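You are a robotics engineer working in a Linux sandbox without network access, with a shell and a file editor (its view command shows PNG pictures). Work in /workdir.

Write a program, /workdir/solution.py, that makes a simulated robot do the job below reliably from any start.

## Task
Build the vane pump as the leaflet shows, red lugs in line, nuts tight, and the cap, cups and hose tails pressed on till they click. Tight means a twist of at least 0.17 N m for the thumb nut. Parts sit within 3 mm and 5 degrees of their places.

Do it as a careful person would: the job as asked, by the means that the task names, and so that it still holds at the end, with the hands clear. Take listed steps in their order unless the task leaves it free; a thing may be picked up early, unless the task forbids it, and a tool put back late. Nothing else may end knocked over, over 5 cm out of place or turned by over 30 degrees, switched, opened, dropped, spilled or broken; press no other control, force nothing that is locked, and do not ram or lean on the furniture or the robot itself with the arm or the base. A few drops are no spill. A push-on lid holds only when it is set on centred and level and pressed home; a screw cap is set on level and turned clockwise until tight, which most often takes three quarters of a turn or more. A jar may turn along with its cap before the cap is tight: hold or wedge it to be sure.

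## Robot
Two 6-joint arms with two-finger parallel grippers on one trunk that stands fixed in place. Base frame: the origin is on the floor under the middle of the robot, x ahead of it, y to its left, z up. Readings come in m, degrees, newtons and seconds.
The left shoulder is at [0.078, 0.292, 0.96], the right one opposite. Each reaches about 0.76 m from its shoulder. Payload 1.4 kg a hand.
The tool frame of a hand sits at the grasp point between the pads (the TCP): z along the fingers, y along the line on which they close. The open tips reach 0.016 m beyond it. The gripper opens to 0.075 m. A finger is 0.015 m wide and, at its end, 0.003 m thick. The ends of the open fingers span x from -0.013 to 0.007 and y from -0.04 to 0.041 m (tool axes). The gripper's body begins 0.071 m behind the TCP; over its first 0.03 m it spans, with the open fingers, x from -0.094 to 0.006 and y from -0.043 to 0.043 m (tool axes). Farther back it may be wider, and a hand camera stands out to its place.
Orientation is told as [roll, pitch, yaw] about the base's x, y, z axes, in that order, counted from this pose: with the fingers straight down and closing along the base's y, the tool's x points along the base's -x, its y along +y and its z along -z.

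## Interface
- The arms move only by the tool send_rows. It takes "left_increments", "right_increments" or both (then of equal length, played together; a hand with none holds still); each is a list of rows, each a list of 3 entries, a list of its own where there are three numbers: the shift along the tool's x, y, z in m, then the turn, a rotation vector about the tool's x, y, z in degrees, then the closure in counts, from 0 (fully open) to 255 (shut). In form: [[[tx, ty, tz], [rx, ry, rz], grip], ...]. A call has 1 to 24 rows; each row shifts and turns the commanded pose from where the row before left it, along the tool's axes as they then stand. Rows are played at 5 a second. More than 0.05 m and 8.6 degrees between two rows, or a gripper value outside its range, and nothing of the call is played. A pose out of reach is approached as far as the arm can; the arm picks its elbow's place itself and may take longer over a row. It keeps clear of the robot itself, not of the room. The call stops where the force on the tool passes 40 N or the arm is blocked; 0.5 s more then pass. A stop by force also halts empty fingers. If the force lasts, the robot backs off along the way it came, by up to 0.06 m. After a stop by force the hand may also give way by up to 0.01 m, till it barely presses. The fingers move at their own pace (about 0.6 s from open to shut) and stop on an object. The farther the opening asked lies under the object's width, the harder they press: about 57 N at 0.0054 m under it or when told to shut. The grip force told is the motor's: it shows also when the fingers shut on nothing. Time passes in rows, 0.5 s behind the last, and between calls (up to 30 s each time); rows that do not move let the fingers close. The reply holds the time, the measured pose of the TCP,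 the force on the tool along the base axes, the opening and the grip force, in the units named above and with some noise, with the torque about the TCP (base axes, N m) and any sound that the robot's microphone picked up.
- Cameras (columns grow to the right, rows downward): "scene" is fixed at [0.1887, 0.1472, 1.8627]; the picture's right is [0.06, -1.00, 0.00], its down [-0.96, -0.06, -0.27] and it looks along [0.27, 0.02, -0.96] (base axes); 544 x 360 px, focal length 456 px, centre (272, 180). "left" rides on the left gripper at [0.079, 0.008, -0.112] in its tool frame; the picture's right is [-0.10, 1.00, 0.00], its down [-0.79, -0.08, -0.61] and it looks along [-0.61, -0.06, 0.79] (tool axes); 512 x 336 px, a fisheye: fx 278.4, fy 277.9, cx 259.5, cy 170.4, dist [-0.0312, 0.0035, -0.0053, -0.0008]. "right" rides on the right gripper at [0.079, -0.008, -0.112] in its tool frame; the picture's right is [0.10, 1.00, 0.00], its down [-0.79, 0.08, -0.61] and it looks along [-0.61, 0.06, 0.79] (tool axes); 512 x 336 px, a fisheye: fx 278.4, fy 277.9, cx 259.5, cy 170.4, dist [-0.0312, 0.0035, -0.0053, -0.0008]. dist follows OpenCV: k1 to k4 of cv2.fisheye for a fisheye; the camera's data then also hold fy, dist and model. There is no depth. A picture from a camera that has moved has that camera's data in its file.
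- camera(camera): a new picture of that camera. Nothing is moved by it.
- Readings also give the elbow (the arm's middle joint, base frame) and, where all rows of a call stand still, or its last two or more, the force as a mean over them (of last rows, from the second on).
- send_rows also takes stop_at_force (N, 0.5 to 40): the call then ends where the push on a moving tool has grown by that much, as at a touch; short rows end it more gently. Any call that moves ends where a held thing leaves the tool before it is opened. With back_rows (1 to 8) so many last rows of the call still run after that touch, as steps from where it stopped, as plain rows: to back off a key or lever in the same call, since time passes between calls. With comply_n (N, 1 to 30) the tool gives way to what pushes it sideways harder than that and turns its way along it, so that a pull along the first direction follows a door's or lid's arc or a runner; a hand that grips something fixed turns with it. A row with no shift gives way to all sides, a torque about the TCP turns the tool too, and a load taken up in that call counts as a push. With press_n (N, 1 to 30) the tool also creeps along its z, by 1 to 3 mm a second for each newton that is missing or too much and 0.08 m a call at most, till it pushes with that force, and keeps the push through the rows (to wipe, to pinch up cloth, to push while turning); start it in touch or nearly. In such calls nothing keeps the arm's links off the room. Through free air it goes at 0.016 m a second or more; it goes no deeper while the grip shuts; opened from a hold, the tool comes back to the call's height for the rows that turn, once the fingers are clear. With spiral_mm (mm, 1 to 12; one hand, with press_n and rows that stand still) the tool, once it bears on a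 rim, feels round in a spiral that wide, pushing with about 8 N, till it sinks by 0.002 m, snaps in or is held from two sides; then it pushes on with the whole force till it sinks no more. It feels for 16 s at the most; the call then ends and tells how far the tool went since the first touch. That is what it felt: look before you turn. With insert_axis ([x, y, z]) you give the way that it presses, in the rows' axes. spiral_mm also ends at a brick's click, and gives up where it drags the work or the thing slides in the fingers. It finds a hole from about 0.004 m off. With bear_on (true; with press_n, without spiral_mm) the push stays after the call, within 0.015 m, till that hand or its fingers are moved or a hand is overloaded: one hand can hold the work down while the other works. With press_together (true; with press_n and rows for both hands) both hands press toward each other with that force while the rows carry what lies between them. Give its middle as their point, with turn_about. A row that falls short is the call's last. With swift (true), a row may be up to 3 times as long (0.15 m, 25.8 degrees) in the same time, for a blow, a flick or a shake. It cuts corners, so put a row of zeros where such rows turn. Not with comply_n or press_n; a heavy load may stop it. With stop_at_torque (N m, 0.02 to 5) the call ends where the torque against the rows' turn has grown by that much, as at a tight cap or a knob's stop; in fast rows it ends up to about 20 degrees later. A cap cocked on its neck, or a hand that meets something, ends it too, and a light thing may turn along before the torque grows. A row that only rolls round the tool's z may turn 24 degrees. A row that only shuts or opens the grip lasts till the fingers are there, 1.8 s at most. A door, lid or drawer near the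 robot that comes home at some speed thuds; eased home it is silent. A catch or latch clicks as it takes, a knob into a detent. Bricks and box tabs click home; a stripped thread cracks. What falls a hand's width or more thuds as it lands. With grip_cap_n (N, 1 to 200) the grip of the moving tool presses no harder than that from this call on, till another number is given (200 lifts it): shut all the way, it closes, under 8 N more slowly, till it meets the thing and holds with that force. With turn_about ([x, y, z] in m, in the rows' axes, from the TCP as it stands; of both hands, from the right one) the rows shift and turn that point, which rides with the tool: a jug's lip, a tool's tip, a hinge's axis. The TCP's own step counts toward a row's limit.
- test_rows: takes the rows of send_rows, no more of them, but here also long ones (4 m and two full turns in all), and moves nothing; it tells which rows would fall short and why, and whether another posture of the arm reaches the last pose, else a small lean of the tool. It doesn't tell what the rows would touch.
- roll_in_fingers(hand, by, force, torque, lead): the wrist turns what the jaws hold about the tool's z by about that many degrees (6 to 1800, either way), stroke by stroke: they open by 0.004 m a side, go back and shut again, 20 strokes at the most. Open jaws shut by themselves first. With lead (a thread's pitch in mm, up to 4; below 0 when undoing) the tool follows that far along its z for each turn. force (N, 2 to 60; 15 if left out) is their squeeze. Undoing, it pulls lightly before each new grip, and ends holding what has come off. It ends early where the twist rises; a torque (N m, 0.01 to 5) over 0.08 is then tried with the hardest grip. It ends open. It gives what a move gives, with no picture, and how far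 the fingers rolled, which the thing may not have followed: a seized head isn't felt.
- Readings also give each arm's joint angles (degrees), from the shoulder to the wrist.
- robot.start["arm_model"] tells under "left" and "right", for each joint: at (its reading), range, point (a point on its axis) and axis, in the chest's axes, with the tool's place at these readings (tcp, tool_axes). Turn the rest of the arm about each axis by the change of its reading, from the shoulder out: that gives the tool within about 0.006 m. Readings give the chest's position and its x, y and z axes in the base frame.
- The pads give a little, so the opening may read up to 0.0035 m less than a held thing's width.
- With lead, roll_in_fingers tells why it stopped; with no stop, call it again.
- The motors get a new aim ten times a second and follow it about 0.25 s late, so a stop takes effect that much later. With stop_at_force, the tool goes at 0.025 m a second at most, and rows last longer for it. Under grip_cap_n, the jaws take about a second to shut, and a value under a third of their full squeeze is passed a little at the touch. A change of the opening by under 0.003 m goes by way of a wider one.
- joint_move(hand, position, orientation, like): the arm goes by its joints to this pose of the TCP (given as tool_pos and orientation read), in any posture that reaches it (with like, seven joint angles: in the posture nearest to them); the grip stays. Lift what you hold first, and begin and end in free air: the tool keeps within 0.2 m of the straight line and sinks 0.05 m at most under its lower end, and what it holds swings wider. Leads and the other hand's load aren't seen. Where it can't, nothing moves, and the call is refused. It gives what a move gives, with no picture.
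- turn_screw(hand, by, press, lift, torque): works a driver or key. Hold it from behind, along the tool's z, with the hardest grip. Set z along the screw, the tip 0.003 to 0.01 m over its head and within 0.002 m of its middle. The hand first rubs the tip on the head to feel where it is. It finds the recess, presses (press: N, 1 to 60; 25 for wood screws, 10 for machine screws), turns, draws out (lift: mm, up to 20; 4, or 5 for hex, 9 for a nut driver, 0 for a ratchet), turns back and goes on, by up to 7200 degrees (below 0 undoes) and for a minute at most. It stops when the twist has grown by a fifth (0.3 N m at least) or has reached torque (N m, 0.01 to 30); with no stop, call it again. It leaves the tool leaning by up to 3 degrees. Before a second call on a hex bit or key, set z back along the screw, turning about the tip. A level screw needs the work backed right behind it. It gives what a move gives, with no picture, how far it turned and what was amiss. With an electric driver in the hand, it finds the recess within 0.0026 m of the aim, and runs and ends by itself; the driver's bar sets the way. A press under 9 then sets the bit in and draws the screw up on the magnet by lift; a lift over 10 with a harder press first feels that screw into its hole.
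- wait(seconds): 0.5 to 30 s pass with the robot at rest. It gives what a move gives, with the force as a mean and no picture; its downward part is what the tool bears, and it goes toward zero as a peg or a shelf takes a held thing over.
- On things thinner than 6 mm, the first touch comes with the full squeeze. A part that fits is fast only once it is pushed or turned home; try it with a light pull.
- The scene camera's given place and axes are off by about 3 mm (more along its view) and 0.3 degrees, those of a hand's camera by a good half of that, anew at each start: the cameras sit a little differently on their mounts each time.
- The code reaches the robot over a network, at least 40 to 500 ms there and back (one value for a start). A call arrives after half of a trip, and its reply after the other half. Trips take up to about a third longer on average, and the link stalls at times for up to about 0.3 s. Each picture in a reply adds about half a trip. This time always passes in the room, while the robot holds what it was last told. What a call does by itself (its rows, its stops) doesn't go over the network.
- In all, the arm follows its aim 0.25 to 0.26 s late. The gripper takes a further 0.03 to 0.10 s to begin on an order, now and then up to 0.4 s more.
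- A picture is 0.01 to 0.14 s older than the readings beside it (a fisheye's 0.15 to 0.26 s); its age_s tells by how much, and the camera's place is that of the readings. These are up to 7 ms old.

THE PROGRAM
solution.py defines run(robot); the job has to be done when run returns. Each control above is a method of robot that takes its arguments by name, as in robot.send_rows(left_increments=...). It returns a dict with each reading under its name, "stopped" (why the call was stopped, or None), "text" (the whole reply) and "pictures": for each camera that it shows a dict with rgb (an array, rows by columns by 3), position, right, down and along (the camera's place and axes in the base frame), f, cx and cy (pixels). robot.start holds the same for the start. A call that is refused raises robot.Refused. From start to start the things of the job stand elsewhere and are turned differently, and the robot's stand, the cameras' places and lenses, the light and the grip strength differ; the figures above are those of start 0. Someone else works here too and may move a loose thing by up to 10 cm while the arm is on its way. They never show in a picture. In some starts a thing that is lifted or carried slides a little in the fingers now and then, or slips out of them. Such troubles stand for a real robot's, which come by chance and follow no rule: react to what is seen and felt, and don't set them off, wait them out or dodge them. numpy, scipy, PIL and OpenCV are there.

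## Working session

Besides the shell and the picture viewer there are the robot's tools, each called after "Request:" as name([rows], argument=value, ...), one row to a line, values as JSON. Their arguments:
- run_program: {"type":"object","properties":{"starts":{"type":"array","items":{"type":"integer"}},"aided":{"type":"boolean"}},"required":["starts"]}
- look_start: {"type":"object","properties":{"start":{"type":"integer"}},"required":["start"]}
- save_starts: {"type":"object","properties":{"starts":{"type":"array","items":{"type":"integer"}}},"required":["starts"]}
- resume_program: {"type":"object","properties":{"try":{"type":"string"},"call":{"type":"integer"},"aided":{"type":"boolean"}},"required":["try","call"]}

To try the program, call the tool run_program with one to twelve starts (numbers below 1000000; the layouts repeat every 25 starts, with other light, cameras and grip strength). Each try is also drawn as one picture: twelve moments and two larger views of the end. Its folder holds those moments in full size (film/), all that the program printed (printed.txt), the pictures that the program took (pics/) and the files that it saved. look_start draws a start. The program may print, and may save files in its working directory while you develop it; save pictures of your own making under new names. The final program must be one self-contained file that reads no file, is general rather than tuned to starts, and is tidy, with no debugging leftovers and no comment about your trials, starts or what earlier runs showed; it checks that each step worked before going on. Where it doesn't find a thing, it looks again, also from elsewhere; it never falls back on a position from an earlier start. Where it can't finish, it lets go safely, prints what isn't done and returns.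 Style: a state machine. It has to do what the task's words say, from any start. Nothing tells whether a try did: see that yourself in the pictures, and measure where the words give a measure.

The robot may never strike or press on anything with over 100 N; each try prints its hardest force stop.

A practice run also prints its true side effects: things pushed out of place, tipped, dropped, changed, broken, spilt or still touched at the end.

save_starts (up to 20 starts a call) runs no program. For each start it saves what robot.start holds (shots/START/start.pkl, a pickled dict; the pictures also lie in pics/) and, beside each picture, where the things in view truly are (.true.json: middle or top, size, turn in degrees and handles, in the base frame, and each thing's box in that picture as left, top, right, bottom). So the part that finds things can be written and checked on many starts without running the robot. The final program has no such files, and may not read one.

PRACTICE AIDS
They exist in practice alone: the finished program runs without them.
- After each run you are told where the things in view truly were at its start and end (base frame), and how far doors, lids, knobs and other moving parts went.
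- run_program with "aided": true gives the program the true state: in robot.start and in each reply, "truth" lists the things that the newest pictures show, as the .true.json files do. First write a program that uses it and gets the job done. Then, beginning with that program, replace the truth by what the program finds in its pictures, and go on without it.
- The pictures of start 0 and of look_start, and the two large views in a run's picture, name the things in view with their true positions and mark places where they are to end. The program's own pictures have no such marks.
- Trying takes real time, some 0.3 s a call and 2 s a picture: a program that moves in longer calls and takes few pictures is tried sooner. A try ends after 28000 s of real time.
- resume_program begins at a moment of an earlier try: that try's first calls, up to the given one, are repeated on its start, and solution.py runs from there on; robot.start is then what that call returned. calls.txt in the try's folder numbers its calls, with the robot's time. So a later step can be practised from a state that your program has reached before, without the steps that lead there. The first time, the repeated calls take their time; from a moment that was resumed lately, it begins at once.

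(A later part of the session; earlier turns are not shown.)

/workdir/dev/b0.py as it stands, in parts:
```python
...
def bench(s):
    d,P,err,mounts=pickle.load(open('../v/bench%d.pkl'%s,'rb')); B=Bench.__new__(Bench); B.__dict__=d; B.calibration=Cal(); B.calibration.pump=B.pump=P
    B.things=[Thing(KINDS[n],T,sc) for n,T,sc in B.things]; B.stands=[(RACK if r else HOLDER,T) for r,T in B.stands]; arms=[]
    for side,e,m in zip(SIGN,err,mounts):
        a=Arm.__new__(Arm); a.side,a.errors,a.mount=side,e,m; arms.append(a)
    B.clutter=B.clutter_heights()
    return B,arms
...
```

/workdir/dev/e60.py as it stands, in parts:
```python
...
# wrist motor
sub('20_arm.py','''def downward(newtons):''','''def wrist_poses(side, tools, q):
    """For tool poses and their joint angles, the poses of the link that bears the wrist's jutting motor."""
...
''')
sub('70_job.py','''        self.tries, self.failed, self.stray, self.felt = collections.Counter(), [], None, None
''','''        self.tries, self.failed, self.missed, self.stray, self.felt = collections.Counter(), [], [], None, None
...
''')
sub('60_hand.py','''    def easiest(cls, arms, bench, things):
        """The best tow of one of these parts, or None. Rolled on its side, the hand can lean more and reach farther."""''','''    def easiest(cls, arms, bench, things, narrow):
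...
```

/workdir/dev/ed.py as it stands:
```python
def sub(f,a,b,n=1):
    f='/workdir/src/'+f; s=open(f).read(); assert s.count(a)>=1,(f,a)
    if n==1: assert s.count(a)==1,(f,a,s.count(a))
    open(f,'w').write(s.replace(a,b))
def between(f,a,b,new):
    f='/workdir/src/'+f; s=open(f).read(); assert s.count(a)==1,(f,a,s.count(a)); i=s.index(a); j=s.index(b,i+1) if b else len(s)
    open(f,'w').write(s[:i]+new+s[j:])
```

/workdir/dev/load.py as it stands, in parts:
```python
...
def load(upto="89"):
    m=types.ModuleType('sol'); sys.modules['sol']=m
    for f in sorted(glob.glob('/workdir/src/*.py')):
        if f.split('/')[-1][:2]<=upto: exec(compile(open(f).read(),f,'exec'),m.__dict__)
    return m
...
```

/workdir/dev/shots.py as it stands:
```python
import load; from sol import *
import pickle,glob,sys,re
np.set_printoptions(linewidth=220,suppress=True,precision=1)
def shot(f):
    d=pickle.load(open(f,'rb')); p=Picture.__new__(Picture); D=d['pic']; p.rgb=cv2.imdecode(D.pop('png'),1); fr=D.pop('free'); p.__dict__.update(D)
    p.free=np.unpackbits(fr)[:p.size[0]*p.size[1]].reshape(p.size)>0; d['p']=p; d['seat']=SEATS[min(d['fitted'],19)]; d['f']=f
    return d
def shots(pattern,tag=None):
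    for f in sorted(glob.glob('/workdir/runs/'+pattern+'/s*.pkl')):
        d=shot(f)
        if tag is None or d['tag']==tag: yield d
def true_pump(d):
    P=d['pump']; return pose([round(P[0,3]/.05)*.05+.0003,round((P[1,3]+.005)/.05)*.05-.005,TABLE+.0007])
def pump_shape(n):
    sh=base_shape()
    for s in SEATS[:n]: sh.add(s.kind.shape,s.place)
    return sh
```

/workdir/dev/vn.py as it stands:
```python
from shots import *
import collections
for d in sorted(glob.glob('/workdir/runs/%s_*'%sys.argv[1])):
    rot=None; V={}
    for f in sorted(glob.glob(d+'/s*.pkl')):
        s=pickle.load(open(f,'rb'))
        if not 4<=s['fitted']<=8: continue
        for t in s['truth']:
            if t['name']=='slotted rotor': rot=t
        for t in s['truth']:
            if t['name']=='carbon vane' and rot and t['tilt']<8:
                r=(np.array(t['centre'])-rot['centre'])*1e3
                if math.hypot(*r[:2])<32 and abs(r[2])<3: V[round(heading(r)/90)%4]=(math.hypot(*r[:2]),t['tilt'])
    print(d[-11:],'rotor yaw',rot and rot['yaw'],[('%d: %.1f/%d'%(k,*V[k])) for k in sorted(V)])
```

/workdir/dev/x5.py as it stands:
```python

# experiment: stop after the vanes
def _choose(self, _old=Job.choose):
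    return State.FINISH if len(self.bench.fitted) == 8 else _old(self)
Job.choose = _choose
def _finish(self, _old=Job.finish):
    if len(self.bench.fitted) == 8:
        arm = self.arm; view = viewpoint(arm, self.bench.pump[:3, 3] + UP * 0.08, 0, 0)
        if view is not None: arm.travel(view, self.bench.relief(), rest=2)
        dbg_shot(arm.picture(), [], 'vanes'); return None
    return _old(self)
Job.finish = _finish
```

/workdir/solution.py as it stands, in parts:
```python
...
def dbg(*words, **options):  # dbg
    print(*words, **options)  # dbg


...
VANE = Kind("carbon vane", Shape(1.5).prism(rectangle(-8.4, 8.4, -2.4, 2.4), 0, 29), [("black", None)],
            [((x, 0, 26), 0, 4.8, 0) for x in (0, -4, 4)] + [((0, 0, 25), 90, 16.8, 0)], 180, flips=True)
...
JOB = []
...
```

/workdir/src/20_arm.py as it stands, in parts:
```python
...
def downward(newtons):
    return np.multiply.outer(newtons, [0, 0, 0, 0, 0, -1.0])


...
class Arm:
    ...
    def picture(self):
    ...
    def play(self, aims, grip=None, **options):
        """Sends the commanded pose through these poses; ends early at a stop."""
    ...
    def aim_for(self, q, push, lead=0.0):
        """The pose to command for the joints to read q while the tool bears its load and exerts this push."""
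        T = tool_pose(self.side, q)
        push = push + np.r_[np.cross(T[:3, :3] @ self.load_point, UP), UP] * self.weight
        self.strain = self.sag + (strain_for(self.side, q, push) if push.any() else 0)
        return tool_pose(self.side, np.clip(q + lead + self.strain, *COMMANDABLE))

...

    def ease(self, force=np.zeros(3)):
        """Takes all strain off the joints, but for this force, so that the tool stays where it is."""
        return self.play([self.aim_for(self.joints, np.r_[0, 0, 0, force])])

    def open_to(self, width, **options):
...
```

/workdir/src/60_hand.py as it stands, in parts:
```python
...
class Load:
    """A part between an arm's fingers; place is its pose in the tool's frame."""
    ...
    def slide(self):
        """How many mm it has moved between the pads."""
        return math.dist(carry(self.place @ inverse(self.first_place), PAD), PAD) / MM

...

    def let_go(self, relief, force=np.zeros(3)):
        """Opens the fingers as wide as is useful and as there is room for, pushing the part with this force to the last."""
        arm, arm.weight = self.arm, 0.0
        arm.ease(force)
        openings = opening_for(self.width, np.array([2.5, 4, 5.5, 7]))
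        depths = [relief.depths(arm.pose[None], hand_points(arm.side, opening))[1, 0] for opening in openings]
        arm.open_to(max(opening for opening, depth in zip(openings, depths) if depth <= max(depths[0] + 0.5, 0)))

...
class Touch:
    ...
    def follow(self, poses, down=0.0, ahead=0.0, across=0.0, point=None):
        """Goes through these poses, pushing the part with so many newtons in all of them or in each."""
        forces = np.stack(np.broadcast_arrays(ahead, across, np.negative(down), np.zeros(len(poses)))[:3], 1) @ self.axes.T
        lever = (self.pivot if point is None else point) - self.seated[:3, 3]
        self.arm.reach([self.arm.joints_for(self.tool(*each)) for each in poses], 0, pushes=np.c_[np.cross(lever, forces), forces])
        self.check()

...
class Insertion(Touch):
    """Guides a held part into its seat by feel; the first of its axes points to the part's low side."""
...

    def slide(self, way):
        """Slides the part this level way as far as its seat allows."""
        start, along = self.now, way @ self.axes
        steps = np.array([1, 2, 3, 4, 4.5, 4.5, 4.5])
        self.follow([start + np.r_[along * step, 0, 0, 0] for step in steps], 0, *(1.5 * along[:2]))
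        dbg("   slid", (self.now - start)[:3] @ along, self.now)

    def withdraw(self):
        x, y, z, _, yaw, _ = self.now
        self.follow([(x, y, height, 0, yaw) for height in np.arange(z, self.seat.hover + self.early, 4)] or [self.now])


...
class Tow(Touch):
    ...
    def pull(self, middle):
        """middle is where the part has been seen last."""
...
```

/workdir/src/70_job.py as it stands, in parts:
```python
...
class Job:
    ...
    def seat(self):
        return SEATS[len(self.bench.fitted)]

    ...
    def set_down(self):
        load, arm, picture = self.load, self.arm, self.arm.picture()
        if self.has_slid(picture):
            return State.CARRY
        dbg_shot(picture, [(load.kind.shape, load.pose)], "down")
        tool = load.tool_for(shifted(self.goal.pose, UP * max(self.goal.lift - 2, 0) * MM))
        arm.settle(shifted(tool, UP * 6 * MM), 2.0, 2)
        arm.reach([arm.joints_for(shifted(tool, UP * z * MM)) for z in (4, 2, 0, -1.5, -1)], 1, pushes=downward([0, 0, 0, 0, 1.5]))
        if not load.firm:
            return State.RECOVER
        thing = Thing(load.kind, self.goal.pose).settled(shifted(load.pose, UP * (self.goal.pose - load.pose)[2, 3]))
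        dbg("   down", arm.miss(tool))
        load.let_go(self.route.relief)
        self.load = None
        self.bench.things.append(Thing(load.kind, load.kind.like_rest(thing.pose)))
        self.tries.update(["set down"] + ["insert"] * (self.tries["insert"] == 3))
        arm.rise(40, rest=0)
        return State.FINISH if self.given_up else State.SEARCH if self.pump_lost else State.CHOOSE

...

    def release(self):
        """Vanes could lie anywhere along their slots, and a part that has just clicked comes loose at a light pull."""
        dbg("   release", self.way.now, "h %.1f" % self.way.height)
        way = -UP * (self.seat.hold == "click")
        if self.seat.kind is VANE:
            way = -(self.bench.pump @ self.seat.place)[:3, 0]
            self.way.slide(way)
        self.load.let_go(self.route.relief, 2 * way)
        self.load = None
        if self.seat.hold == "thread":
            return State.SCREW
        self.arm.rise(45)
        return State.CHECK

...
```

Request:
run_program(starts=[35,36,37,38,39,40,41,42,43,44,45,49], aided=true)

```text
start 35: the program ran to its end; ended at 408 s after 240 calls; force stops 0; side effects: none; picture: runs/052_start35/film.png
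truly, at the start (base frame, m): slotted rotor middle [0.262, 0.308, 0.755], turned -132.0 degrees; cylinder ring middle [0.534, 0.325, 0.755], turned -98.0 degrees; end plate middle [0.539, 0.486, 0.75], turned -34.0 degrees; carbon vane middle [0.394, 0.514, 0.763], turned -13.0 degrees; carbon vane middle [0.386, 0.483, 0.763], turned -13.0 degrees; carbon vane middle [0.379, 0.451, 0.763], turned -13.0 degrees; carbon vane middle [0.372, 0.42, 0.763], turned -13.0 degrees; dowel pin middle [0.225, 0.014, 0.754], turned 138.0 degrees; ball bearing middle [0.409, 0.332, 0.744], turned 178.0 degrees; felt filter middle [0.57, 0.015, 0.753], turned -25.0 degrees; felt filter middle [0.564, -0.062, 0.753], turned 85.0 degrees; thumb nut middle [0.483, -0.054, 0.752], turned 150.0 degrees; thumb nut middle [0.342, 0.084, 0.752], turned -41.0 degrees; thumb nut middle [0.277, -0.193, 0.752], turned 175.0 degrees; blue hose tail middle [0.571, -0.142, 0.761], turned 64.0 degrees; red hose tail middle [0.425, -0.309, 0.761], turned -8.0 degrees
truly, at the end (base frame, m): slotted rotor middle [0.447, 0.095, 0.807], turned 179.0 degrees; cylinder ring middle [0.447, 0.095, 0.807], turned -90.0 degrees; end plate middle [0.539, 0.486, 0.75], turned -34.0 degrees; carbon vane middle [0.446, 0.073, 0.807], turned -92.0 degrees; carbon vane middle [0.427, 0.095, 0.807], turned -1.0 degrees; carbon vane middle [0.467, 0.095, 0.807], turned -1.0 degrees; carbon vane middle [0.447, 0.115, 0.807], turned -90.0 degrees; ball bearing middle [0.409, 0.332, 0.744], turned 178.0 degrees; felt filter middle [0.57, 0.015, 0.753], turned -25.0 degrees; felt filter middle [0.564, -0.062, 0.753], turned 85.0 degrees; thumb nut middle [0.483, -0.054, 0.752], turned 150.0 degrees; thumb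 nut middle [0.342, 0.084, 0.752], turned -41.0 degrees; thumb nut middle [0.277, -0.193, 0.752], turned 175.0 degrees; blue hose tail middle [0.571, -0.142, 0.761], turned 64.0 degrees; red hose tail middle [0.425, -0.309, 0.761], turned -8.0 degrees; bearing cap middle [0.592, 0.087, 0.757], turned 7.0 degrees
fitted 8 calls 240 real 796

start 36: the program ran to its end; ended at 462 s after 253 calls; force stops 0; side effects: none; picture: runs/052_start36/film.png
truly, at the start (base frame, m): slotted rotor middle [0.256, 0.422, 0.755], turned -79.0 degrees; cylinder ring middle [0.452, 0.308, 0.755], turned -86.0 degrees; end plate middle [0.489, 0.494, 0.75], turned 107.0 degrees; carbon vane middle [0.357, 0.441, 0.763], turned -17.0 degrees; carbon vane middle [0.348, 0.41, 0.763], turned -17.0 degrees; carbon vane middle [0.338, 0.38, 0.763], turned -17.0 degrees; carbon vane middle [0.329, 0.349, 0.763], turned -17.0 degrees; dowel pin middle [0.312, 0.085, 0.754], turned -81.0 degrees; dowel pin middle [0.223, -0.071, 0.754], turned -8.0 degrees; ball bearing middle [0.59, -0.249, 0.744], turned 24.0 degrees; felt filter middle [0.272, -0.063, 0.753], turned 79.0 degrees; felt filter middle [0.6, 0.065, 0.753], turned 25.0 degrees; thumb nut middle [0.323, 0.013, 0.752], turned -62.0 degrees; thumb nut middle [0.483, -0.111, 0.752], turned -64.0 degrees; thumb nut middle [0.61, -0.154, 0.752], turned -53.0 degrees; blue hose tail middle [0.328, 0.141, 0.761], turned -82.0 degrees
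truly, at the end (base frame, m): slotted rotor middle [0.447, 0.095, 0.807], turned 89.0 degrees; cylinder ring middle [0.447, 0.095, 0.807], turned -90.0 degrees; end plate middle [0.489, 0.494, 0.75], turned 107.0 degrees; carbon vane middle [0.447, 0.115, 0.807], turned -91.0 degrees; carbon vane middle [0.446, 0.074, 0.807], turned -90.0 degrees; carbon vane middle [0.426, 0.095, 0.807], turned -1.0 degrees; carbon vane middle [0.467, 0.094, 0.807], turned 0.0 degrees; ball bearing middle [0.59, -0.249, 0.744], turned 24.0 degrees; felt filter middle [0.272, -0.063, 0.753], turned 79.0 degrees; felt filter middle [0.6, 0.065, 0.753], turned 25.0 degrees; thumb nut middle [0.323, 0.013, 0.752], turned -62.0 degrees; thumb nut middle [0.483, -0.111, 0.752], turned -64.0 degrees; thumb nut middle [0.61, -0.154, 0.752], turned -53.0 degrees; blue hose tail middle [0.328, 0.141, 0.761], turned -82.0 degrees; red hose tail middle [0.446, -0.251, 0.761], turned -136.0 degrees; bearing cap middle [0.605, -0.075, 0.757], turned 34.0 degrees
fitted 8 calls 253 real 863

start 37: the program ran to its end; ended at 468 s after 251 calls; force stops 0; side effects: none; picture: runs/052_start37/film.png
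truly, at the start (base frame, m): slotted rotor middle [0.365, 0.248, 0.755], turned 78.0 degrees; cylinder ring middle [0.566, 0.303, 0.755], turned 159.0 degrees; end plate middle [0.572, 0.489, 0.75], turned -169.0 degrees; carbon vane middle [0.384, 0.472, 0.763], turned 6.0 degrees; carbon vane middle [0.388, 0.44, 0.763], turned 6.0 degrees; carbon vane middle [0.391, 0.408, 0.763], turned 6.0 degrees; carbon vane middle [0.394, 0.376, 0.763], turned 6.0 degrees; dowel pin middle [0.525, -0.2, 0.754], turned -108.0 degrees; ball bearing middle [0.756, -0.19, 0.744], turned 9.0 degrees; felt filter middle [0.33, -0.215, 0.753], turned 169.0 degrees; felt filter middle [0.62, -0.199, 0.753], turned -54.0 degrees; thumb nut middle [0.367, 0.095, 0.752], turned 8.0 degrees; thumb nut middle [0.551, -0.267, 0.752], turned -11.0 degrees; thumb nut middle [0.33, 0.053, 0.752], turned 80.0 degrees; blue hose tail middle [0.662, -0.267, 0.761], turned 80.0 degrees; red hose tail middle [0.499, -0.145, 0.761], turned -6.0 degrees
truly, at the end (base frame, m): slotted rotor middle [0.497, 0.095, 0.807], turned -2.0 degrees; cylinder ring middle [0.497, 0.095, 0.807], turned -90.0 degrees; end plate middle [0.572, 0.489, 0.75], turned -169.0 degrees; carbon vane middle [0.496, 0.072, 0.807], turned -91.0 degrees; carbon vane middle [0.477, 0.096, 0.807], turned -1.0 degrees; carbon vane middle [0.497, 0.115, 0.807], turned -91.0 degrees; carbon vane middle [0.517, 0.095, 0.807], turned -1.0 degrees; ball bearing middle [0.756, -0.19, 0.744], turned 9.0 degrees; felt filter middle [0.33, -0.215, 0.753], turned 169.0 degrees; felt filter middle [0.62, -0.199, 0.753], turned -54.0 degrees; thumb nut middle [0.367, 0.095, 0.752], turned 8.0 degrees; thumb nut middle [0.551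, -0.267, 0.752], turned -11.0 degrees; thumb nut middle [0.33, 0.053, 0.752], turned 80.0 degrees; blue hose tail middle [0.662, -0.267, 0.761], turned 80.0 degrees; red hose tail middle [0.499, -0.145, 0.761], turned -6.0 degrees; bearing cap middle [0.609, -0.056, 0.757], turned -3.0 degrees
fitted 8 calls 251 real 826

start 38: the program ran to its end; ended at 412 s after 238 calls; force stops 0; side effects: none; picture: runs/052_start38/film.png
truly, at the start (base frame, m): slotted rotor middle [0.302, 0.059, 0.755], turned 153.0 degrees; cylinder ring middle [0.475, 0.305, 0.755], turned -120.0 degrees; end plate middle [0.532, 0.451, 0.75], turned 94.0 degrees; carbon vane middle [0.271, 0.423, 0.763], turned -16.0 degrees; carbon vane middle [0.262, 0.392, 0.763], turned -16.0 degrees; carbon vane middle [0.254, 0.361, 0.763], turned -16.0 degrees; carbon vane middle [0.245, 0.33, 0.763], turned -16.0 degrees; dowel pin middle [0.341, -0.284, 0.754], turned -24.0 degrees; dowel pin middle [0.518, -0.151, 0.754], turned -95.0 degrees; ball bearing middle [0.238, -0.048, 0.744], turned -126.0 degrees; felt filter middle [0.576, 0.011, 0.753], turned 91.0 degrees; felt filter middle [0.549, -0.074, 0.753], turned 180.0 degrees; thumb nut middle [0.325, 0.134, 0.752], turned 124.0 degrees; thumb nut middle [0.614, -0.249, 0.752], turned -164.0 degrees; thumb nut middle [0.331, -0.062, 0.769], turned 94.0 degrees; blue hose tail middle [0.231, -0.122, 0.761], turned 19.0 degrees
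truly, at the end (base frame, m): slotted rotor middle [0.447, 0.095, 0.807], turned 179.0 degrees; cylinder ring middle [0.447, 0.095, 0.807], turned -90.0 degrees; end plate middle [0.532, 0.451, 0.75], turned 94.0 degrees; carbon vane middle [0.446, 0.075, 0.807], turned -91.0 degrees; carbon vane middle [0.426, 0.095, 0.807], turned -1.0 degrees; carbon vane middle [0.447, 0.115, 0.807], turned -91.0 degrees; carbon vane middle [0.466, 0.095, 0.807], turned 0.0 degrees; ball bearing middle [0.238, -0.048, 0.744], turned -126.0 degrees; felt filter middle [0.576, 0.011, 0.753], turned 91.0 degrees; felt filter middle [0.549, -0.074, 0.753], turned 180.0 degrees; thumb nut middle [0.325, 0.134, 0.752], turned 124.0 degrees; thumb nut middle [0.614, -0.249, 0.752], turned -164.0 degrees; thumb nut middle [0.331, -0.062, 0.769], turned 94.0 degrees; blue hose tail middle [0.231, -0.122, 0.761], turned 19.0 degrees; red hose tail middle [0.288, -0.238, 0.761], turned 123.0 degrees; bearing cap middle [0.578, 0.158, 0.757], turned -9.0 degrees
fitted 8 calls 238 real 796

start 39: the program ran to its end; ended at 429 s after 230 calls; force stops 0; side effects: none; picture: runs/052_start39/film.png
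truly, at the start (base frame, m): slotted rotor middle [0.619, 0.081, 0.755], turned -173.0 degrees; cylinder ring middle [0.53, 0.211, 0.755], turned -90.0 degrees; end plate middle [0.604, 0.345, 0.75], turned -20.0 degrees; carbon vane middle [0.358, 0.252, 0.763], turned 30.0 degrees; carbon vane middle [0.374, 0.225, 0.763], turned 30.0 degrees; carbon vane middle [0.391, 0.197, 0.763], turned 30.0 degrees; carbon vane middle [0.407, 0.17, 0.763], turned 30.0 degrees; dowel pin middle [0.523, -0.356, 0.758], turned 85.0 degrees; dowel pin middle [0.413, -0.148, 0.754], turned 39.0 degrees; ball bearing middle [0.344, 0.078, 0.744], turned 177.0 degrees; felt filter middle [0.613, -0.119, 0.753], turned 101.0 degrees; felt filter middle [0.607, -0.012, 0.753], turned -136.0 degrees; thumb nut middle [0.343, -0.065, 0.752], turned 67.0 degrees; thumb nut middle [0.545, -0.254, 0.769], turned -174.0 degrees; thumb nut middle [0.345, -0.386, 0.752], turned 30.0 degrees; blue hose tail middle [0.391, 0.034, 0.761], turned -88.0 degrees
truly, at the end (base frame, m): slotted rotor middle [0.497, -0.005, 0.807], turned 89.0 degrees; cylinder ring middle [0.497, -0.004, 0.807], turned -90.0 degrees; end plate middle [0.604, 0.345, 0.75], turned -20.0 degrees; carbon vane middle [0.517, -0.005, 0.807], turned -1.0 degrees; carbon vane middle [0.497, 0.015, 0.807], turned -91.0 degrees; carbon vane middle [0.477, -0.004, 0.807], turned -1.0 degrees; carbon vane middle [0.497, -0.025, 0.807], turned -94.0 degrees; ball bearing middle [0.344, 0.078, 0.744], turned 177.0 degrees; felt filter middle [0.613, -0.119, 0.753], turned 101.0 degrees; felt filter middle [0.607, -0.012, 0.753], turned -136.0 degrees; thumb nut middle [0.343, -0.065, 0.752], turned 67.0 degrees; thumb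 nut middle [0.545, -0.254, 0.769], turned -174.0 degrees; thumb nut middle [0.345, -0.386, 0.752], turned 30.0 degrees; blue hose tail middle [0.391, 0.034, 0.761], turned -88.0 degrees; red hose tail middle [0.364, -0.22, 0.761], turned -139.0 degrees; bearing cap middle [0.672, -0.283, 0.757], turned -107.0 degrees
fitted 8 calls 230 real 860

start 40: the program ran to its end; ended at 455 s after 250 calls; force stops 0; side effects: none; picture: runs/052_start40/film.png
truly, at the start (base frame, m): slotted rotor middle [0.666, 0.287, 0.755], turned -81.0 degrees; cylinder ring middle [0.296, 0.011, 0.755], turned -24.0 degrees; end plate middle [0.499, 0.162, 0.75], turned -63.0 degrees; carbon vane middle [0.342, 0.216, 0.763], turned -23.0 degrees; carbon vane middle [0.329, 0.187, 0.763], turned -23.0 degrees; carbon vane middle [0.317, 0.157, 0.763], turned -23.0 degrees; carbon vane middle [0.305, 0.128, 0.763], turned -23.0 degrees; dowel pin middle [0.567, -0.263, 0.754], turned -86.0 degrees; dowel pin middle [0.258, -0.088, 0.754], turned -8.0 degrees; ball bearing middle [0.249, -0.339, 0.744], turned -80.0 degrees; felt filter middle [0.529, -0.35, 0.753], turned 25.0 degrees; felt filter middle [0.518, -0.465, 0.753], turned -55.0 degrees; thumb nut middle [0.581, -0.142, 0.752], turned 65.0 degrees; thumb nut middle [0.601, -0.383, 0.752], turned -139.0 degrees; thumb nut middle [0.445, -0.213, 0.752], turned 102.0 degrees; blue hose tail middle [0.241, -0.276, 0.761], turned 57.0 degrees
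truly, at the end (base frame, m): slotted rotor middle [0.447, -0.055, 0.807], turned 179.0 degrees; cylinder ring middle [0.447, -0.055, 0.807], turned -90.0 degrees; end plate middle [0.499, 0.162, 0.75], turned -63.0 degrees; carbon vane middle [0.447, -0.035, 0.807], turned -90.0 degrees; carbon vane middle [0.427, -0.055, 0.807], turned -1.0 degrees; carbon vane middle [0.447, -0.075, 0.807], turned -91.0 degrees; carbon vane middle [0.467, -0.056, 0.807], turned -1.0 degrees; ball bearing middle [0.249, -0.339, 0.744], turned -80.0 degrees; felt filter middle [0.529, -0.35, 0.753], turned 25.0 degrees; felt filter middle [0.518, -0.465, 0.753], turned -55.0 degrees; thumb nut middle [0.581, -0.142, 0.752], turned 65.0 degrees; thumb nut middle [0.601, -0.383, 0.752], turned -139.0 degrees; thumb nut middle [0.445, -0.213, 0.752], turned 102.0 degrees; blue hose tail middle [0.241, -0.276, 0.761], turned 57.0 degrees; red hose tail middle [0.575, -0.194, 0.761], turned -41.0 degrees; bearing cap middle [0.586, 0.008, 0.757], turned 62.0 degrees
fitted 8 calls 250 real 831

start 41: the program ran to its end; ended at 556 s after 278 calls; force stops 0; side effects: none; picture: runs/052_start41/film.png
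truly, at the start (base frame, m): slotted rotor middle [0.418, 0.094, 0.755], turned 154.0 degrees; cylinder ring middle [0.588, 0.167, 0.755], turned -9.0 degrees; end plate middle [0.577, 0.32, 0.75], turned 25.0 degrees; carbon vane middle [0.353, 0.279, 0.763], turned 16.0 degrees; carbon vane middle [0.362, 0.248, 0.763], turned 16.0 degrees; carbon vane middle [0.371, 0.217, 0.763], turned 16.0 degrees; carbon vane middle [0.379, 0.186, 0.763], turned 16.0 degrees; ball bearing middle [0.677, -0.396, 0.744], turned -91.0 degrees; felt filter middle [0.343, -0.374, 0.753], turned 165.0 degrees; felt filter middle [0.778, -0.425, 0.753], turned -128.0 degrees; thumb nut middle [0.387, -0.292, 0.752], turned -78.0 degrees; thumb nut middle [0.401, -0.053, 0.752], turned 120.0 degrees; thumb nut middle [0.425, -0.243, 0.769], turned -112.0 degrees; blue hose tail middle [0.423, -0.131, 0.761], turned -59.0 degrees; red hose tail middle [0.58, -0.26, 0.761], turned -87.0 degrees; bearing cap middle [0.72, -0.244, 0.757], turned -174.0 degrees
truly, at the end (base frame, m): slotted rotor middle [0.547, -0.054, 0.807], turned 179.0 degrees; cylinder ring middle [0.547, -0.054, 0.807], turned -90.0 degrees; end plate middle [0.577, 0.32, 0.75], turned 25.0 degrees; carbon vane middle [0.547, -0.074, 0.807], turned 90.0 degrees; carbon vane middle [0.526, -0.055, 0.807], turned -1.0 degrees; carbon vane middle [0.547, -0.035, 0.807], turned -90.0 degrees; carbon vane middle [0.567, -0.055, 0.807], turned 1.0 degrees; ball bearing middle [0.677, -0.396, 0.744], turned -91.0 degrees; felt filter middle [0.343, -0.374, 0.753], turned 165.0 degrees; felt filter middle [0.778, -0.425, 0.753], turned -128.0 degrees; thumb nut middle [0.387, -0.292, 0.752], turned -78.0 degrees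; thumb nut middle [0.401, -0.053, 0.752], turned 120.0 degrees; thumb nut middle [0.425, -0.243, 0.769], turned -112.0 degrees; blue hose tail middle [0.423, -0.131, 0.761], turned -59.0 degrees; red hose tail middle [0.58, -0.26, 0.761], turned -87.0 degrees; bearing cap middle [0.72, -0.244, 0.757], turned -174.0 degrees
fitted 8 calls 278 real 981

start 42: the program ran to its end; ended at 499 s after 255 calls; force stops 0; side effects: none; picture: runs/052_start42/film.png
truly, at the start (base frame, m): slotted rotor middle [0.41, 0.178, 0.755], turned 55.0 degrees; cylinder ring middle [0.538, 0.201, 0.755], turned -113.0 degrees; end plate middle [0.66, 0.392, 0.75], turned -90.0 degrees; carbon vane middle [0.416, 0.404, 0.763], turned 31.0 degrees; carbon vane middle [0.432, 0.376, 0.763], turned 31.0 degrees; carbon vane middle [0.448, 0.349, 0.763], turned 31.0 degrees; carbon vane middle [0.464, 0.321, 0.763], turned 31.0 degrees; dowel pin middle [0.404, 0.033, 0.754], turned 42.0 degrees; dowel pin middle [0.344, 0.074, 0.754], turned -128.0 degrees; ball bearing middle [0.586, -0.207, 0.744], turned 20.0 degrees; felt filter middle [0.636, -0.181, 0.753], turned -157.0 degrees; felt filter middle [0.322, -0.146, 0.753], turned 42.0 degrees; thumb nut middle [0.325, -0.054, 0.752], turned 44.0 degrees; thumb nut middle [0.632, -0.396, 0.752], turned 112.0 degrees; thumb nut middle [0.373, -0.385, 0.752], turned 24.0 degrees; blue hose tail middle [0.519, -0.193, 0.761], turned 172.0 degrees
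truly, at the end (base frame, m): slotted rotor middle [0.497, -0.005, 0.807], turned -1.0 degrees; cylinder ring middle [0.498, -0.005, 0.807], turned -90.0 degrees; end plate middle [0.66, 0.392, 0.75], turned -90.0 degrees; carbon vane middle [0.517, -0.005, 0.807], turned 0.0 degrees; carbon vane middle [0.497, 0.015, 0.807], turned -91.0 degrees; carbon vane middle [0.477, -0.004, 0.807], turned -1.0 degrees; carbon vane middle [0.497, -0.025, 0.807], turned -92.0 degrees; ball bearing middle [0.586, -0.207, 0.744], turned 20.0 degrees; felt filter middle [0.636, -0.181, 0.753], turned -157.0 degrees; felt filter middle [0.322, -0.146, 0.753], turned 42.0 degrees; thumb nut middle [0.325, -0.054, 0.752], turned 44.0 degrees; thumb nut middle [0.632, -0.396, 0.752], turned 112.0 degrees; thumb nut middle [0.373, -0.385, 0.752], turned 24.0 degrees; blue hose tail middle [0.519, -0.193, 0.761], turned 172.0 degrees; red hose tail middle [0.324, -0.288, 0.761], turned -124.0 degrees; bearing cap middle [0.581, -0.296, 0.757], turned 21.0 degrees
fitted 8 calls 255 real 942

start 43: the program ran to its end; ended at 426 s after 237 calls; force stops 0; side effects: none; picture: runs/052_start43/film.png
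truly, at the start (base frame, m): slotted rotor middle [0.273, 0.117, 0.755], turned -138.0 degrees; cylinder ring middle [0.482, 0.154, 0.755], turned -79.0 degrees; end plate middle [0.547, 0.295, 0.75], turned 70.0 degrees; carbon vane middle [0.437, 0.362, 0.763], turned -21.0 degrees; carbon vane middle [0.426, 0.332, 0.763], turned -21.0 degrees; carbon vane middle [0.414, 0.302, 0.763], turned -21.0 degrees; carbon vane middle [0.403, 0.273, 0.763], turned -21.0 degrees; dowel pin middle [0.247, -0.127, 0.754], turned -65.0 degrees; dowel pin middle [0.256, -0.198, 0.754], turned 133.0 degrees; ball bearing middle [0.629, -0.364, 0.744], turned 1.0 degrees; felt filter middle [0.621, -0.05, 0.753], turned 140.0 degrees; felt filter middle [0.604, -0.098, 0.753], turned -22.0 degrees; thumb nut middle [0.254, -0.384, 0.752], turned -12.0 degrees; thumb nut middle [0.394, -0.405, 0.769], turned -66.0 degrees; thumb nut middle [0.596, -0.458, 0.752], turned -22.0 degrees; blue hose tail middle [0.472, -0.486, 0.761], turned -6.0 degrees
truly, at the end (base frame, m): slotted rotor middle [0.447, -0.055, 0.807], turned -91.0 degrees; cylinder ring middle [0.447, -0.055, 0.807], turned -90.0 degrees; end plate middle [0.547, 0.295, 0.75], turned 70.0 degrees; carbon vane middle [0.446, -0.075, 0.807], turned -91.0 degrees; carbon vane middle [0.427, -0.055, 0.807], turned -1.0 degrees; carbon vane middle [0.447, -0.033, 0.807], turned -91.0 degrees; carbon vane middle [0.468, -0.055, 0.807], turned 0.0 degrees; ball bearing middle [0.629, -0.364, 0.744], turned 1.0 degrees; felt filter middle [0.621, -0.05, 0.753], turned 140.0 degrees; felt filter middle [0.604, -0.098, 0.753], turned -22.0 degrees; thumb nut middle [0.254, -0.384, 0.752], turned -12.0 degrees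; thumb nut middle [0.394, -0.405, 0.769], turned -66.0 degrees; blue hose tail middle [0.472, -0.486, 0.761], turned -6.0 degrees; red hose tail middle [0.516, -0.438, 0.761], turned 82.0 degrees; bearing cap middle [0.499, -0.305, 0.757], turned 124.0 degrees; filter cup middle [0.352, -0.464, 0.76], turned -20.0 degrees
fitted 8 calls 237 real 840

start 44: the program ran to its end; ended at 559 s after 284 calls; force stops 0; side effects: none; picture: runs/052_start44/film.png
truly, at the start (base frame, m): slotted rotor middle [0.611, 0.123, 0.755], turned -110.0 degrees; cylinder ring middle [0.342, 0.118, 0.755], turned 111.0 degrees; end plate middle [0.568, 0.37, 0.75], turned -62.0 degrees; carbon vane middle [0.442, 0.431, 0.763], turned -19.0 degrees; carbon vane middle [0.431, 0.401, 0.763], turned -19.0 degrees; carbon vane middle [0.42, 0.371, 0.763], turned -19.0 degrees; carbon vane middle [0.41, 0.341, 0.763], turned -19.0 degrees; dowel pin middle [0.611, -0.224, 0.754], turned 103.0 degrees; dowel pin middle [0.501, -0.112, 0.754], turned -88.0 degrees; ball bearing middle [0.514, -0.242, 0.744], turned -112.0 degrees; felt filter middle [0.588, -0.063, 0.753], turned 18.0 degrees; felt filter middle [0.612, -0.181, 0.753], turned -36.0 degrees; thumb nut middle [0.646, -0.274, 0.752], turned -94.0 degrees; thumb nut middle [0.325, -0.061, 0.752], turned 117.0 degrees; thumb nut middle [0.405, -0.244, 0.769], turned 47.0 degrees; blue hose tail middle [0.325, 0.0, 0.761], turned 146.0 degrees
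truly, at the end (base frame, m): slotted rotor middle [0.497, 0.095, 0.807], turned -91.0 degrees; cylinder ring middle [0.497, 0.095, 0.807], turned -90.0 degrees; end plate middle [0.568, 0.37, 0.75], turned -62.0 degrees; carbon vane middle [0.496, 0.075, 0.807], turned -92.0 degrees; carbon vane middle [0.477, 0.095, 0.807], turned -1.0 degrees; carbon vane middle [0.497, 0.115, 0.807], turned -91.0 degrees; carbon vane middle [0.517, 0.095, 0.807], turned -1.0 degrees; ball bearing middle [0.514, -0.242, 0.744], turned -112.0 degrees; felt filter middle [0.588, -0.063, 0.753], turned 18.0 degrees; felt filter middle [0.612, -0.181, 0.753], turned -36.0 degrees; thumb nut middle [0.646, -0.274, 0.752], turned -94.0 degrees; thumb nut middle [0.325, -0.061, 0.752], turned 117.0 degrees; thumb nut middle [0.405, -0.244, 0.769], turned 47.0 degrees; blue hose tail middle [0.325, 0.0, 0.761], turned 146.0 degrees; red hose tail middle [0.506, -0.342, 0.761], turned 37.0 degrees; bearing cap middle [0.668, -0.093, 0.757], turned -72.0 degrees
fitted 8 calls 284 real 1021

start 45: the program ran to its end; ended at 548 s after 328 calls; force stops 0; side effects: none; picture: runs/052_start45/film.png
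truly, at the start (base frame, m): slotted rotor middle [0.431, 0.186, 0.755], turned -7.0 degrees; cylinder ring middle [0.543, 0.207, 0.755], turned -90.0 degrees; end plate middle [0.577, 0.399, 0.75], turned 180.0 degrees; carbon vane middle [0.3, 0.327, 0.763], turned 27.0 degrees; carbon vane middle [0.315, 0.299, 0.763], turned 27.0 degrees; carbon vane middle [0.329, 0.27, 0.763], turned 27.0 degrees; carbon vane middle [0.344, 0.242, 0.763], turned 27.0 degrees; dowel pin middle [0.538, -0.241, 0.754], turned -80.0 degrees; dowel pin middle [0.278, -0.314, 0.754], turned -105.0 degrees; ball bearing middle [0.32, -0.028, 0.744], turned 12.0 degrees; felt filter middle [0.651, -0.152, 0.753], turned 162.0 degrees; felt filter middle [0.351, 0.025, 0.753], turned -24.0 degrees; thumb nut middle [0.53, -0.197, 0.752], turned -54.0 degrees; thumb nut middle [0.432, -0.227, 0.769], turned 24.0 degrees; thumb nut middle [0.293, -0.148, 0.752], turned -117.0 degrees; blue hose tail middle [0.657, -0.071, 0.761], turned 95.0 degrees
truly, at the end (base frame, m): slotted rotor middle [0.497, -0.004, 0.807], turned -90.0 degrees; cylinder ring middle [0.497, -0.005, 0.807], turned -90.0 degrees; end plate middle [0.577, 0.399, 0.75], turned 180.0 degrees; carbon vane middle [0.496, -0.025, 0.807], turned 90.0 degrees; carbon vane middle [0.477, -0.005, 0.807], turned 1.0 degrees; carbon vane middle [0.497, 0.016, 0.807], turned -90.0 degrees; carbon vane middle [0.517, -0.005, 0.807], turned 1.0 degrees; ball bearing middle [0.32, -0.028, 0.744], turned 12.0 degrees; felt filter middle [0.651, -0.152, 0.753], turned 162.0 degrees; felt filter middle [0.351, 0.025, 0.753], turned -24.0 degrees; thumb nut middle [0.53, -0.197, 0.752], turned -54.0 degrees; thumb nut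 middle [0.432, -0.227, 0.769], turned 24.0 degrees; thumb nut middle [0.293, -0.148, 0.752], turned -117.0 degrees; blue hose tail middle [0.657, -0.071, 0.761], turned 95.0 degrees; red hose tail middle [0.6, -0.193, 0.761], turned -122.0 degrees; bearing cap middle [0.701, -0.389, 0.757], turned 62.0 degrees
fitted 8 calls 328 real 1046

start 49: the program ran to its end; ended at 486 s after 269 calls; force stops 0; side effects: none; picture: runs/052_start49/film.png
truly, at the start (base frame, m): slotted rotor middle [0.344, 0.262, 0.755], turned 12.0 degrees; cylinder ring middle [0.449, 0.346, 0.755], turned 175.0 degrees; end plate middle [0.462, 0.485, 0.75], turned 109.0 degrees; carbon vane middle [0.275, 0.351, 0.763], turned -5.0 degrees; carbon vane middle [0.272, 0.319, 0.763], turned -5.0 degrees; carbon vane middle [0.269, 0.287, 0.763], turned -5.0 degrees; carbon vane middle [0.266, 0.255, 0.763], turned -5.0 degrees; dowel pin middle [0.302, 0.138, 0.754], turned -31.0 degrees; dowel pin middle [0.477, -0.101, 0.754], turned 84.0 degrees; ball bearing middle [0.264, -0.027, 0.744], turned -145.0 degrees; felt filter middle [0.24, -0.162, 0.753], turned -31.0 degrees; felt filter middle [0.685, -0.139, 0.753], turned 112.0 degrees; thumb nut middle [0.64, -0.144, 0.752], turned -165.0 degrees; thumb nut middle [0.32, 0.002, 0.752], turned 123.0 degrees; thumb nut middle [0.595, -0.308, 0.752], turned 10.0 degrees; blue hose tail middle [0.574, 0.07, 0.761], turned 112.0 degrees
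truly, at the end (base frame, m): slotted rotor middle [0.447, 0.095, 0.807], turned -90.0 degrees; cylinder ring middle [0.447, 0.095, 0.807], turned -90.0 degrees; end plate middle [0.462, 0.485, 0.75], turned 109.0 degrees; carbon vane middle [0.446, 0.075, 0.807], turned -90.0 degrees; carbon vane middle [0.426, 0.095, 0.807], turned 0.0 degrees; carbon vane middle [0.467, 0.095, 0.807], turned 0.0 degrees; carbon vane middle [0.447, 0.116, 0.807], turned -90.0 degrees; ball bearing middle [0.264, -0.027, 0.744], turned -145.0 degrees; felt filter middle [0.24, -0.162, 0.753], turned -31.0 degrees; felt filter middle [0.685, -0.139, 0.753], turned 112.0 degrees; thumb nut middle [0.64, -0.144, 0.752], turned -165.0 degrees; thumb nut middle [0.32, 0.002, 0.752], turned 123.0 degrees; thumb nut middle [0.595, -0.308, 0.752], turned 10.0 degrees; blue hose tail middle [0.574, 0.07, 0.761], turned 112.0 degrees; red hose tail middle [0.545, -0.145, 0.761], turned 109.0 degrees; bearing cap middle [0.339, 0.072, 0.757], turned -112.0 degrees
fitted 8 calls 269 real 971
```

```bash
cd /workdir/dev && python vn.py 052 && grep -h "   slid" ../runs/052_*/log.txt | cut -c1-80 | awk '{printf "%.1f ", $2} END {print ""}'
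```

```text
052_start35 rotor yaw 179.0 ['0: 20.0/0', '1: 20.0/0', '2: 20.0/0', '3: 22.0/0']
052_start36 rotor yaw 89.0 ['0: 20.0/0', '1: 20.0/0', '2: 21.0/0', '3: 21.0/0']
052_start37 rotor yaw -2.0 ['0: 20.0/0', '1: 20.0/0', '2: 20.0/0', '3: 23.0/0']
052_start38 rotor yaw 179.0 ['0: 19.0/0', '1: 20.0/0', '2: 21.0/0', '3: 20.0/0']
052_start39 rotor yaw 89.0 ['0: 20.0/0', '1: 20.0/0', '2: 20.0/0', '3: 20.0/0']
052_start40 rotor yaw 179.0 ['0: 20.0/0', '1: 20.0/0', '2: 20.0/0', '3: 20.0/0']
052_start41 rotor yaw 179.0 ['0: 20.0/0', '1: 19.0/0', '2: 21.0/0', '3: 20.0/0']
052_start42 rotor yaw -1.0 ['0: 20.0/0', '1: 20.0/0', '2: 20.0/0', '3: 20.0/0']
052_start43 rotor yaw -91.0 ['0: 21.0/0', '1: 22.0/0', '2: 20.0/0', '3: 20.0/0']
052_start44 rotor yaw -91.0 ['0: 20.0/0', '1: 20.0/0', '2: 20.0/0', '3: 20.0/0']
052_start45 rotor yaw -90.0 ['0: 20.0/0', '1: 20.0/0', '2: 20.0/0', '3: 21.0/0']
052_start49 rotor yaw -90.0 ['0: 20.0/0', '1: 21.0/0', '2: 21.0/0', '3: 20.0/0']
1.7 4.0 4.1 3.9 1.3 5.3 4.6 3.4 0.9 4.2 3.8 3.4 2.6 3.7 2.7 3.2 0.6 6.5 4.9 2.1 1.9 6.8 4.8 4.8 0.5 6.1 4.9 7.7 0.4 4.3 3.3 3.0 0.2 4.8 4.2 1.2 0.3 6.6 4.3 3.6 1.9 4.9 4.5 7.9 2.6 3.5 3.2 4.0 
```

```bash
cd /workdir && for p in "35 7" "37 7" "43 5" "38 7" "44 7"; do set -- $p; echo "== $p"; awk "/^## $2 /{f=1} /^## $(($2+1)) /{f=0} f" runs/052_start$1/log.txt | grep -v "^     \|^# \|heights\|pump 0\|hover\|   at " | cut -c1-160 | tail -13; done
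```

```text
== 35 7
## 7 carbon vane left [3.9 0.2 3.7 0. ] [-33.  38.  99.  33.  83. -43.] at [392.7 512.3 762.6] rest 0 
   closed 4.2 30.9 [ 1.1  1.7 -1.2]
   held 0.97/34 [ 0.2 -0.1 -0.1 -0.6  0.  -0.3] 0.97/34 [ 0.2 -0.6 -0.1 -0.6  0.  -0.2]
   goal lift 15.1 True [3.8 3.8] slide 0.7
   held 0.95/26 [ 0.1 -0.1  0.  -0.5  0.  -0.2] 0.95/25 [ 0.1 -1.4  0.1  0.1  0.   2.9]
   way ['2.3@-3', '3.3@-113'] [ 32.  40.  71.  61.  80. -54.]
   try (0, 0) [-1.3 -0.6 -3.6] [ 1.9  0.  -5.2] [ -0.1   0.7 -14.2  -0.3  -0.3   0. ]
   release [-0.1  0.7 15.8 -0.3 -0.3  0. ] h 17.8
   slid 3.9462285033787983 [ 0.8 -3.5 16.5 -0.1 -0.1 -0.2]
   seen h 7.3 score 0.34 TRUTH [-1.   0.6  1.3] foot 52 tilt 0 yaw -92.0
   check None None True False False OK
Not done: end plate, thumb nut, thumb nut, thumb nut, ball bearing, bearing cap, felt filter, felt filter, filter cup, filter cup, blue hose tail, red hose tail
real 796
== 37 7
## 7 carbon vane left [4.1 0.1 4.  0. ] [-30.  28. 119.  14.  82. -21.] at [386.  471.8 762.5] rest 0 
   closed 3.8 33.7 [ 1.7  1.1 -0.6]
   held 0.91/35 [ 0.  -0.  -0.7 -0.2 -0.1 -0.1] 0.89/37 [ 0.1 -0.3 -0.6 -0.1 -0.1 -0.2]
   goal lift 15.4 True [4.1 4.1] slide 0.2
   held 0.89/29 [ 0.  -0.  -0.1 -0.  -0.   0. ] 0.91/32 [ 0.1 -2.6 -0.3 -0.4 -0.1  2.2]
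   way ['2.7@-9', '4.0@-119'] [ 26.  48.  57.  64.  71. -62.]
   try (0, 0) [-3.5 -0.2 -0.5] [ 2.5  0.2 -0.6] [  1.7   1.5 -11.9  -0.7  -0.2  -0. ]
   release [ 1.7  1.5 18.1 -0.7 -0.2 -0. ] h 19.2
   slid 3.4163177859218994 [ 2.1 -2.4 18.7 -0.4 -0.2 -0.1]
   seen h 5.7 score 0.43 TRUTH [-1.8 -2.5  1.3] foot 52 tilt 0 yaw -91.0
   check None None True False False OK
Not done: end plate, thumb nut, thumb nut, thumb nut, ball bearing, bearing cap, felt filter, felt filter, filter cup, filter cup, blue hose tail, red hose tail
real 826
== 43 5
## 5 carbon vane left [4.5 0.7 3.9 0. ] [ -2.  25. 125.  12.  83. -21.] at [413.8 305.3 762.7] rest 0 
   closed 4.2 32.3 [ 0.1 -1.1  0.1]
   held 0.90/23 [ 0.1 -0.3 -0.1 -1.5 -0.  -0.7] 0.93/23 [ 0.1 -2.4 -0.2 -1.1 -0.  -0.5]
   goal lift 15.5 True [3.9 3.9] slide 1.6
   held 0.67/16 [-0.  -0.1  0.4 -0.2  0.  -0.1] 0.57/19 [-0.2 -0.5  0.7  1.3  0.1  0.7]
   way ['1.4@74', '100.5@-176'] [ 40.  52.  50.  64.  75. -48.]
   try (0, 0) [-3.4  1.2 -0.2] [ 2.3  0.8 -3.7] [ -1.8  -1.5 -12.4   0.6   0.   -0.7]
   release [-1.8 -1.5 17.6  0.6  0.  -0.7] h 18.3
   slid 4.776944673033787 [ 1.6  1.9 20.3  0.2 -0.1 -0.7]
   seen h 0.4 score 0.49 TRUTH [1.4 0.4 1.3] foot 52 tilt 0 yaw -91.0
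   check None None True False False OK
== 38 7
   closed 4.1 33.9 [-0.6 -0.3  0.1]
   held 0.62/26 [-0.2 -0.  -0.2  0.1 -0.   0.1] 0.66/26 [-0.2 -1.  -0.3 -0.  -0.1 -0. ]
   goal lift 12.2 True [3.8 3.8] slide 0.1
   held 0.76/12 [ 0.   0.  -0.2  0.1 -0.1 -0. ] 0.74/13 [ 0.2  0.4  0.   0.1 -0.  -0.1]
   way ['99.0@0', '99.9@-110'] [ 35.  48.  59.  72.  89. -57.]
   try (0, 0) [-2.6  1.1 -1. ] [ 2.8 -0.1 -5.2] [  1.4   0.1 -13.7  -0.4  -0.    0. ]
   sink [ 0.5  0.3 12.   0.2 -0.2 -0.1] h 13.5 [-2.5  1.9  2.3]
   release [ 0.5  0.3 12.   0.2 -0.2 -0.1] h 13.5
   slid 3.246075431513464 [ 2.3 -2.5 13.1  0.2 -0.1 -0.3]
   seen h -0.1 score 0.54 TRUTH [-2.   0.7  1.3] foot 52 tilt 0 yaw -91.0
   check None None True False False OK
Not done: end plate, thumb nut, thumb nut, thumb nut, ball bearing, bearing cap, felt filter, felt filter, filter cup, filter cup, blue hose tail, red hose tail
real 796
== 44 7
## 7 carbon vane left [4.  0.1 3.9 0. ] [-19.  39.  98.  33.  84. -33.] at [442.9 430.  762.6] rest 0 
   closed 4.2 34.6 [-1.2  0.5  1. ]
   held 0.88/29 [-0.1  0.   0.1  0.2 -0.   0.2] 0.92/30 [-0.1 -2.2 -0.2 -0.2 -0.1  2.9]
   goal lift 12.3 True [3.8 3.8] slide 0.3
   held 0.76/22 [ 0.1 -0.2 -0.2 -1.1 -0.  -0.4] 0.82/22 [ 0.2 -3.9 -0.4 -1.2 -0.1  2.3]
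   way ['5.4@-7', '100.0@-117'] [ 29.  52.  48.  73.  81. -58.]
   try (0, 0) [-3.9  0.2 -0.2] [ 3.1 -0.8 -6.5] [  1.8   1.  -16.7  -0.9  -0.1   0.4]
   release [ 1.8  1.  13.3 -0.9 -0.1  0.4] h 14.0
   slid 3.616586766258467 [ 2.5 -3.  14.4 -0.6  0.   0.2]
   seen h 6.9 score 0.28 TRUTH [-1.2  1.5  1.3] foot 52 tilt 0 yaw -92.0
   check None None True False False OK
Not done: end plate, thumb nut, thumb nut, thumb nut, ball bearing, bearing cap, felt filter, felt filter, filter cup, filter cup, blue hose tail, red hose tail
real 1021
```

```bash
cd /workdir/dev && cat > e61.py <<'E'
from ed import *
between('60_hand.py','    def slide(self, way):','    def withdraw(self):','''    def slide(self, way):
        """Slides the part this level way as far as its seat allows, and then down till the fingers are in the way."""
        start, along = self.now, way @ self.axes
        steps = [(1.5, 0), (3, 0), (4.5, 0), (6, 0), (7, 0), (7, 0), (7, 1.5), (7, 3), (6, 4.5), (5, 5), (4, 5)]
        self.follow([start + np.r_[along[:2] * far, -deep, 0, 0, 0] for far, deep in steps], [deep / 3 for _, deep in steps],
                    *(1.5 * along[:2]))
        dbg("   slid %.1f" % ((self.now - start)[:3] @ along), self.now, self.arm.force)

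''')
between('70_job.py','    def release(self):','        self.load = None\n        if self.seat.hold == "thread"','''    def release(self):
        """A vane could lie anywhere along its slot, and a part that has just clicked comes loose at a light pull."""
        dbg("   release", self.way.now, "h %.1f" % self.way.height)
        if self.seat.kind is VANE:
            self.way.slide(-(self.bench.pump @ self.seat.place)[:3, 0])
        self.load.let_go(self.route.relief, 2 * (self.seat.hold == "click"))
''')
sub('60_hand.py','''    def let_go(self, relief, force=np.zeros(3)):
        """Opens the fingers as wide as is useful and as there is room for, pushing the part with this force to the last."""
        arm, arm.weight = self.arm, 0.0
        arm.ease(force)
''','''    def let_go(self, relief, newtons=0):
        """Opens the fingers as wide as is useful and as there is room for, bearing down so hard to the last."""
        arm, arm.weight = self.arm, 0.0
        arm.ease(newtons)
''')
sub('20_arm.py','''    def ease(self, force=np.zeros(3)):
        """Takes all strain off the joints, but for this force, so that the tool stays where it is."""
        return self.play([self.aim_for(self.joints, np.r_[0, 0, 0, force])])
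''','''    def ease(self, newtons=0):
        """Takes all strain off the joints but for this downward push, so that the tool stays where it is."""
        return self.play([self.aim_for(self.joints, downward(newtons))])
''')
E
python e61.py && cat > x6.py <<'E'

# experiment: true vane place around the release
def _vane(tag):
    job = JOB[0]
    if job.seat.kind is not VANE: return
    job.arm.picture(); P = job.bench.pump @ job.seat.place; T = job.robot.truth
    rot = [t for t in T if t['name'] == 'slotted rotor']; V = [t for t in T if t['name'] == 'carbon vane']
    if not rot or not V: print('   VANE', tag, 'unseen'); return
    v = min(V, key=lambda t: math.dist(t['centre'][:2], P[:2, 3])); d = (np.array(v['centre']) - rot[0]['centre']) * 1e3
    print('   VANE', len(job.bench.fitted), tag, 'r %.0f h %.0f tilt %s' % (d @ P[:3, 0], d[2], v['tilt']))
def _slide(self, way, _old=Insertion.slide):
    _vane('before'); _old(self, way); _vane('slid')
Insertion.slide = _slide
def _let_go(self, *a, _old=Load.let_go):
    _old(self, *a)
    if self.kind is VANE and JOB[0].goal.is_seat: _vane('open')
Load.let_go = _let_go
E
cd .. && python dev/build.py && cat dev/x5.py dev/x6.py >> solution.py
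```

```text
2696 lines
```

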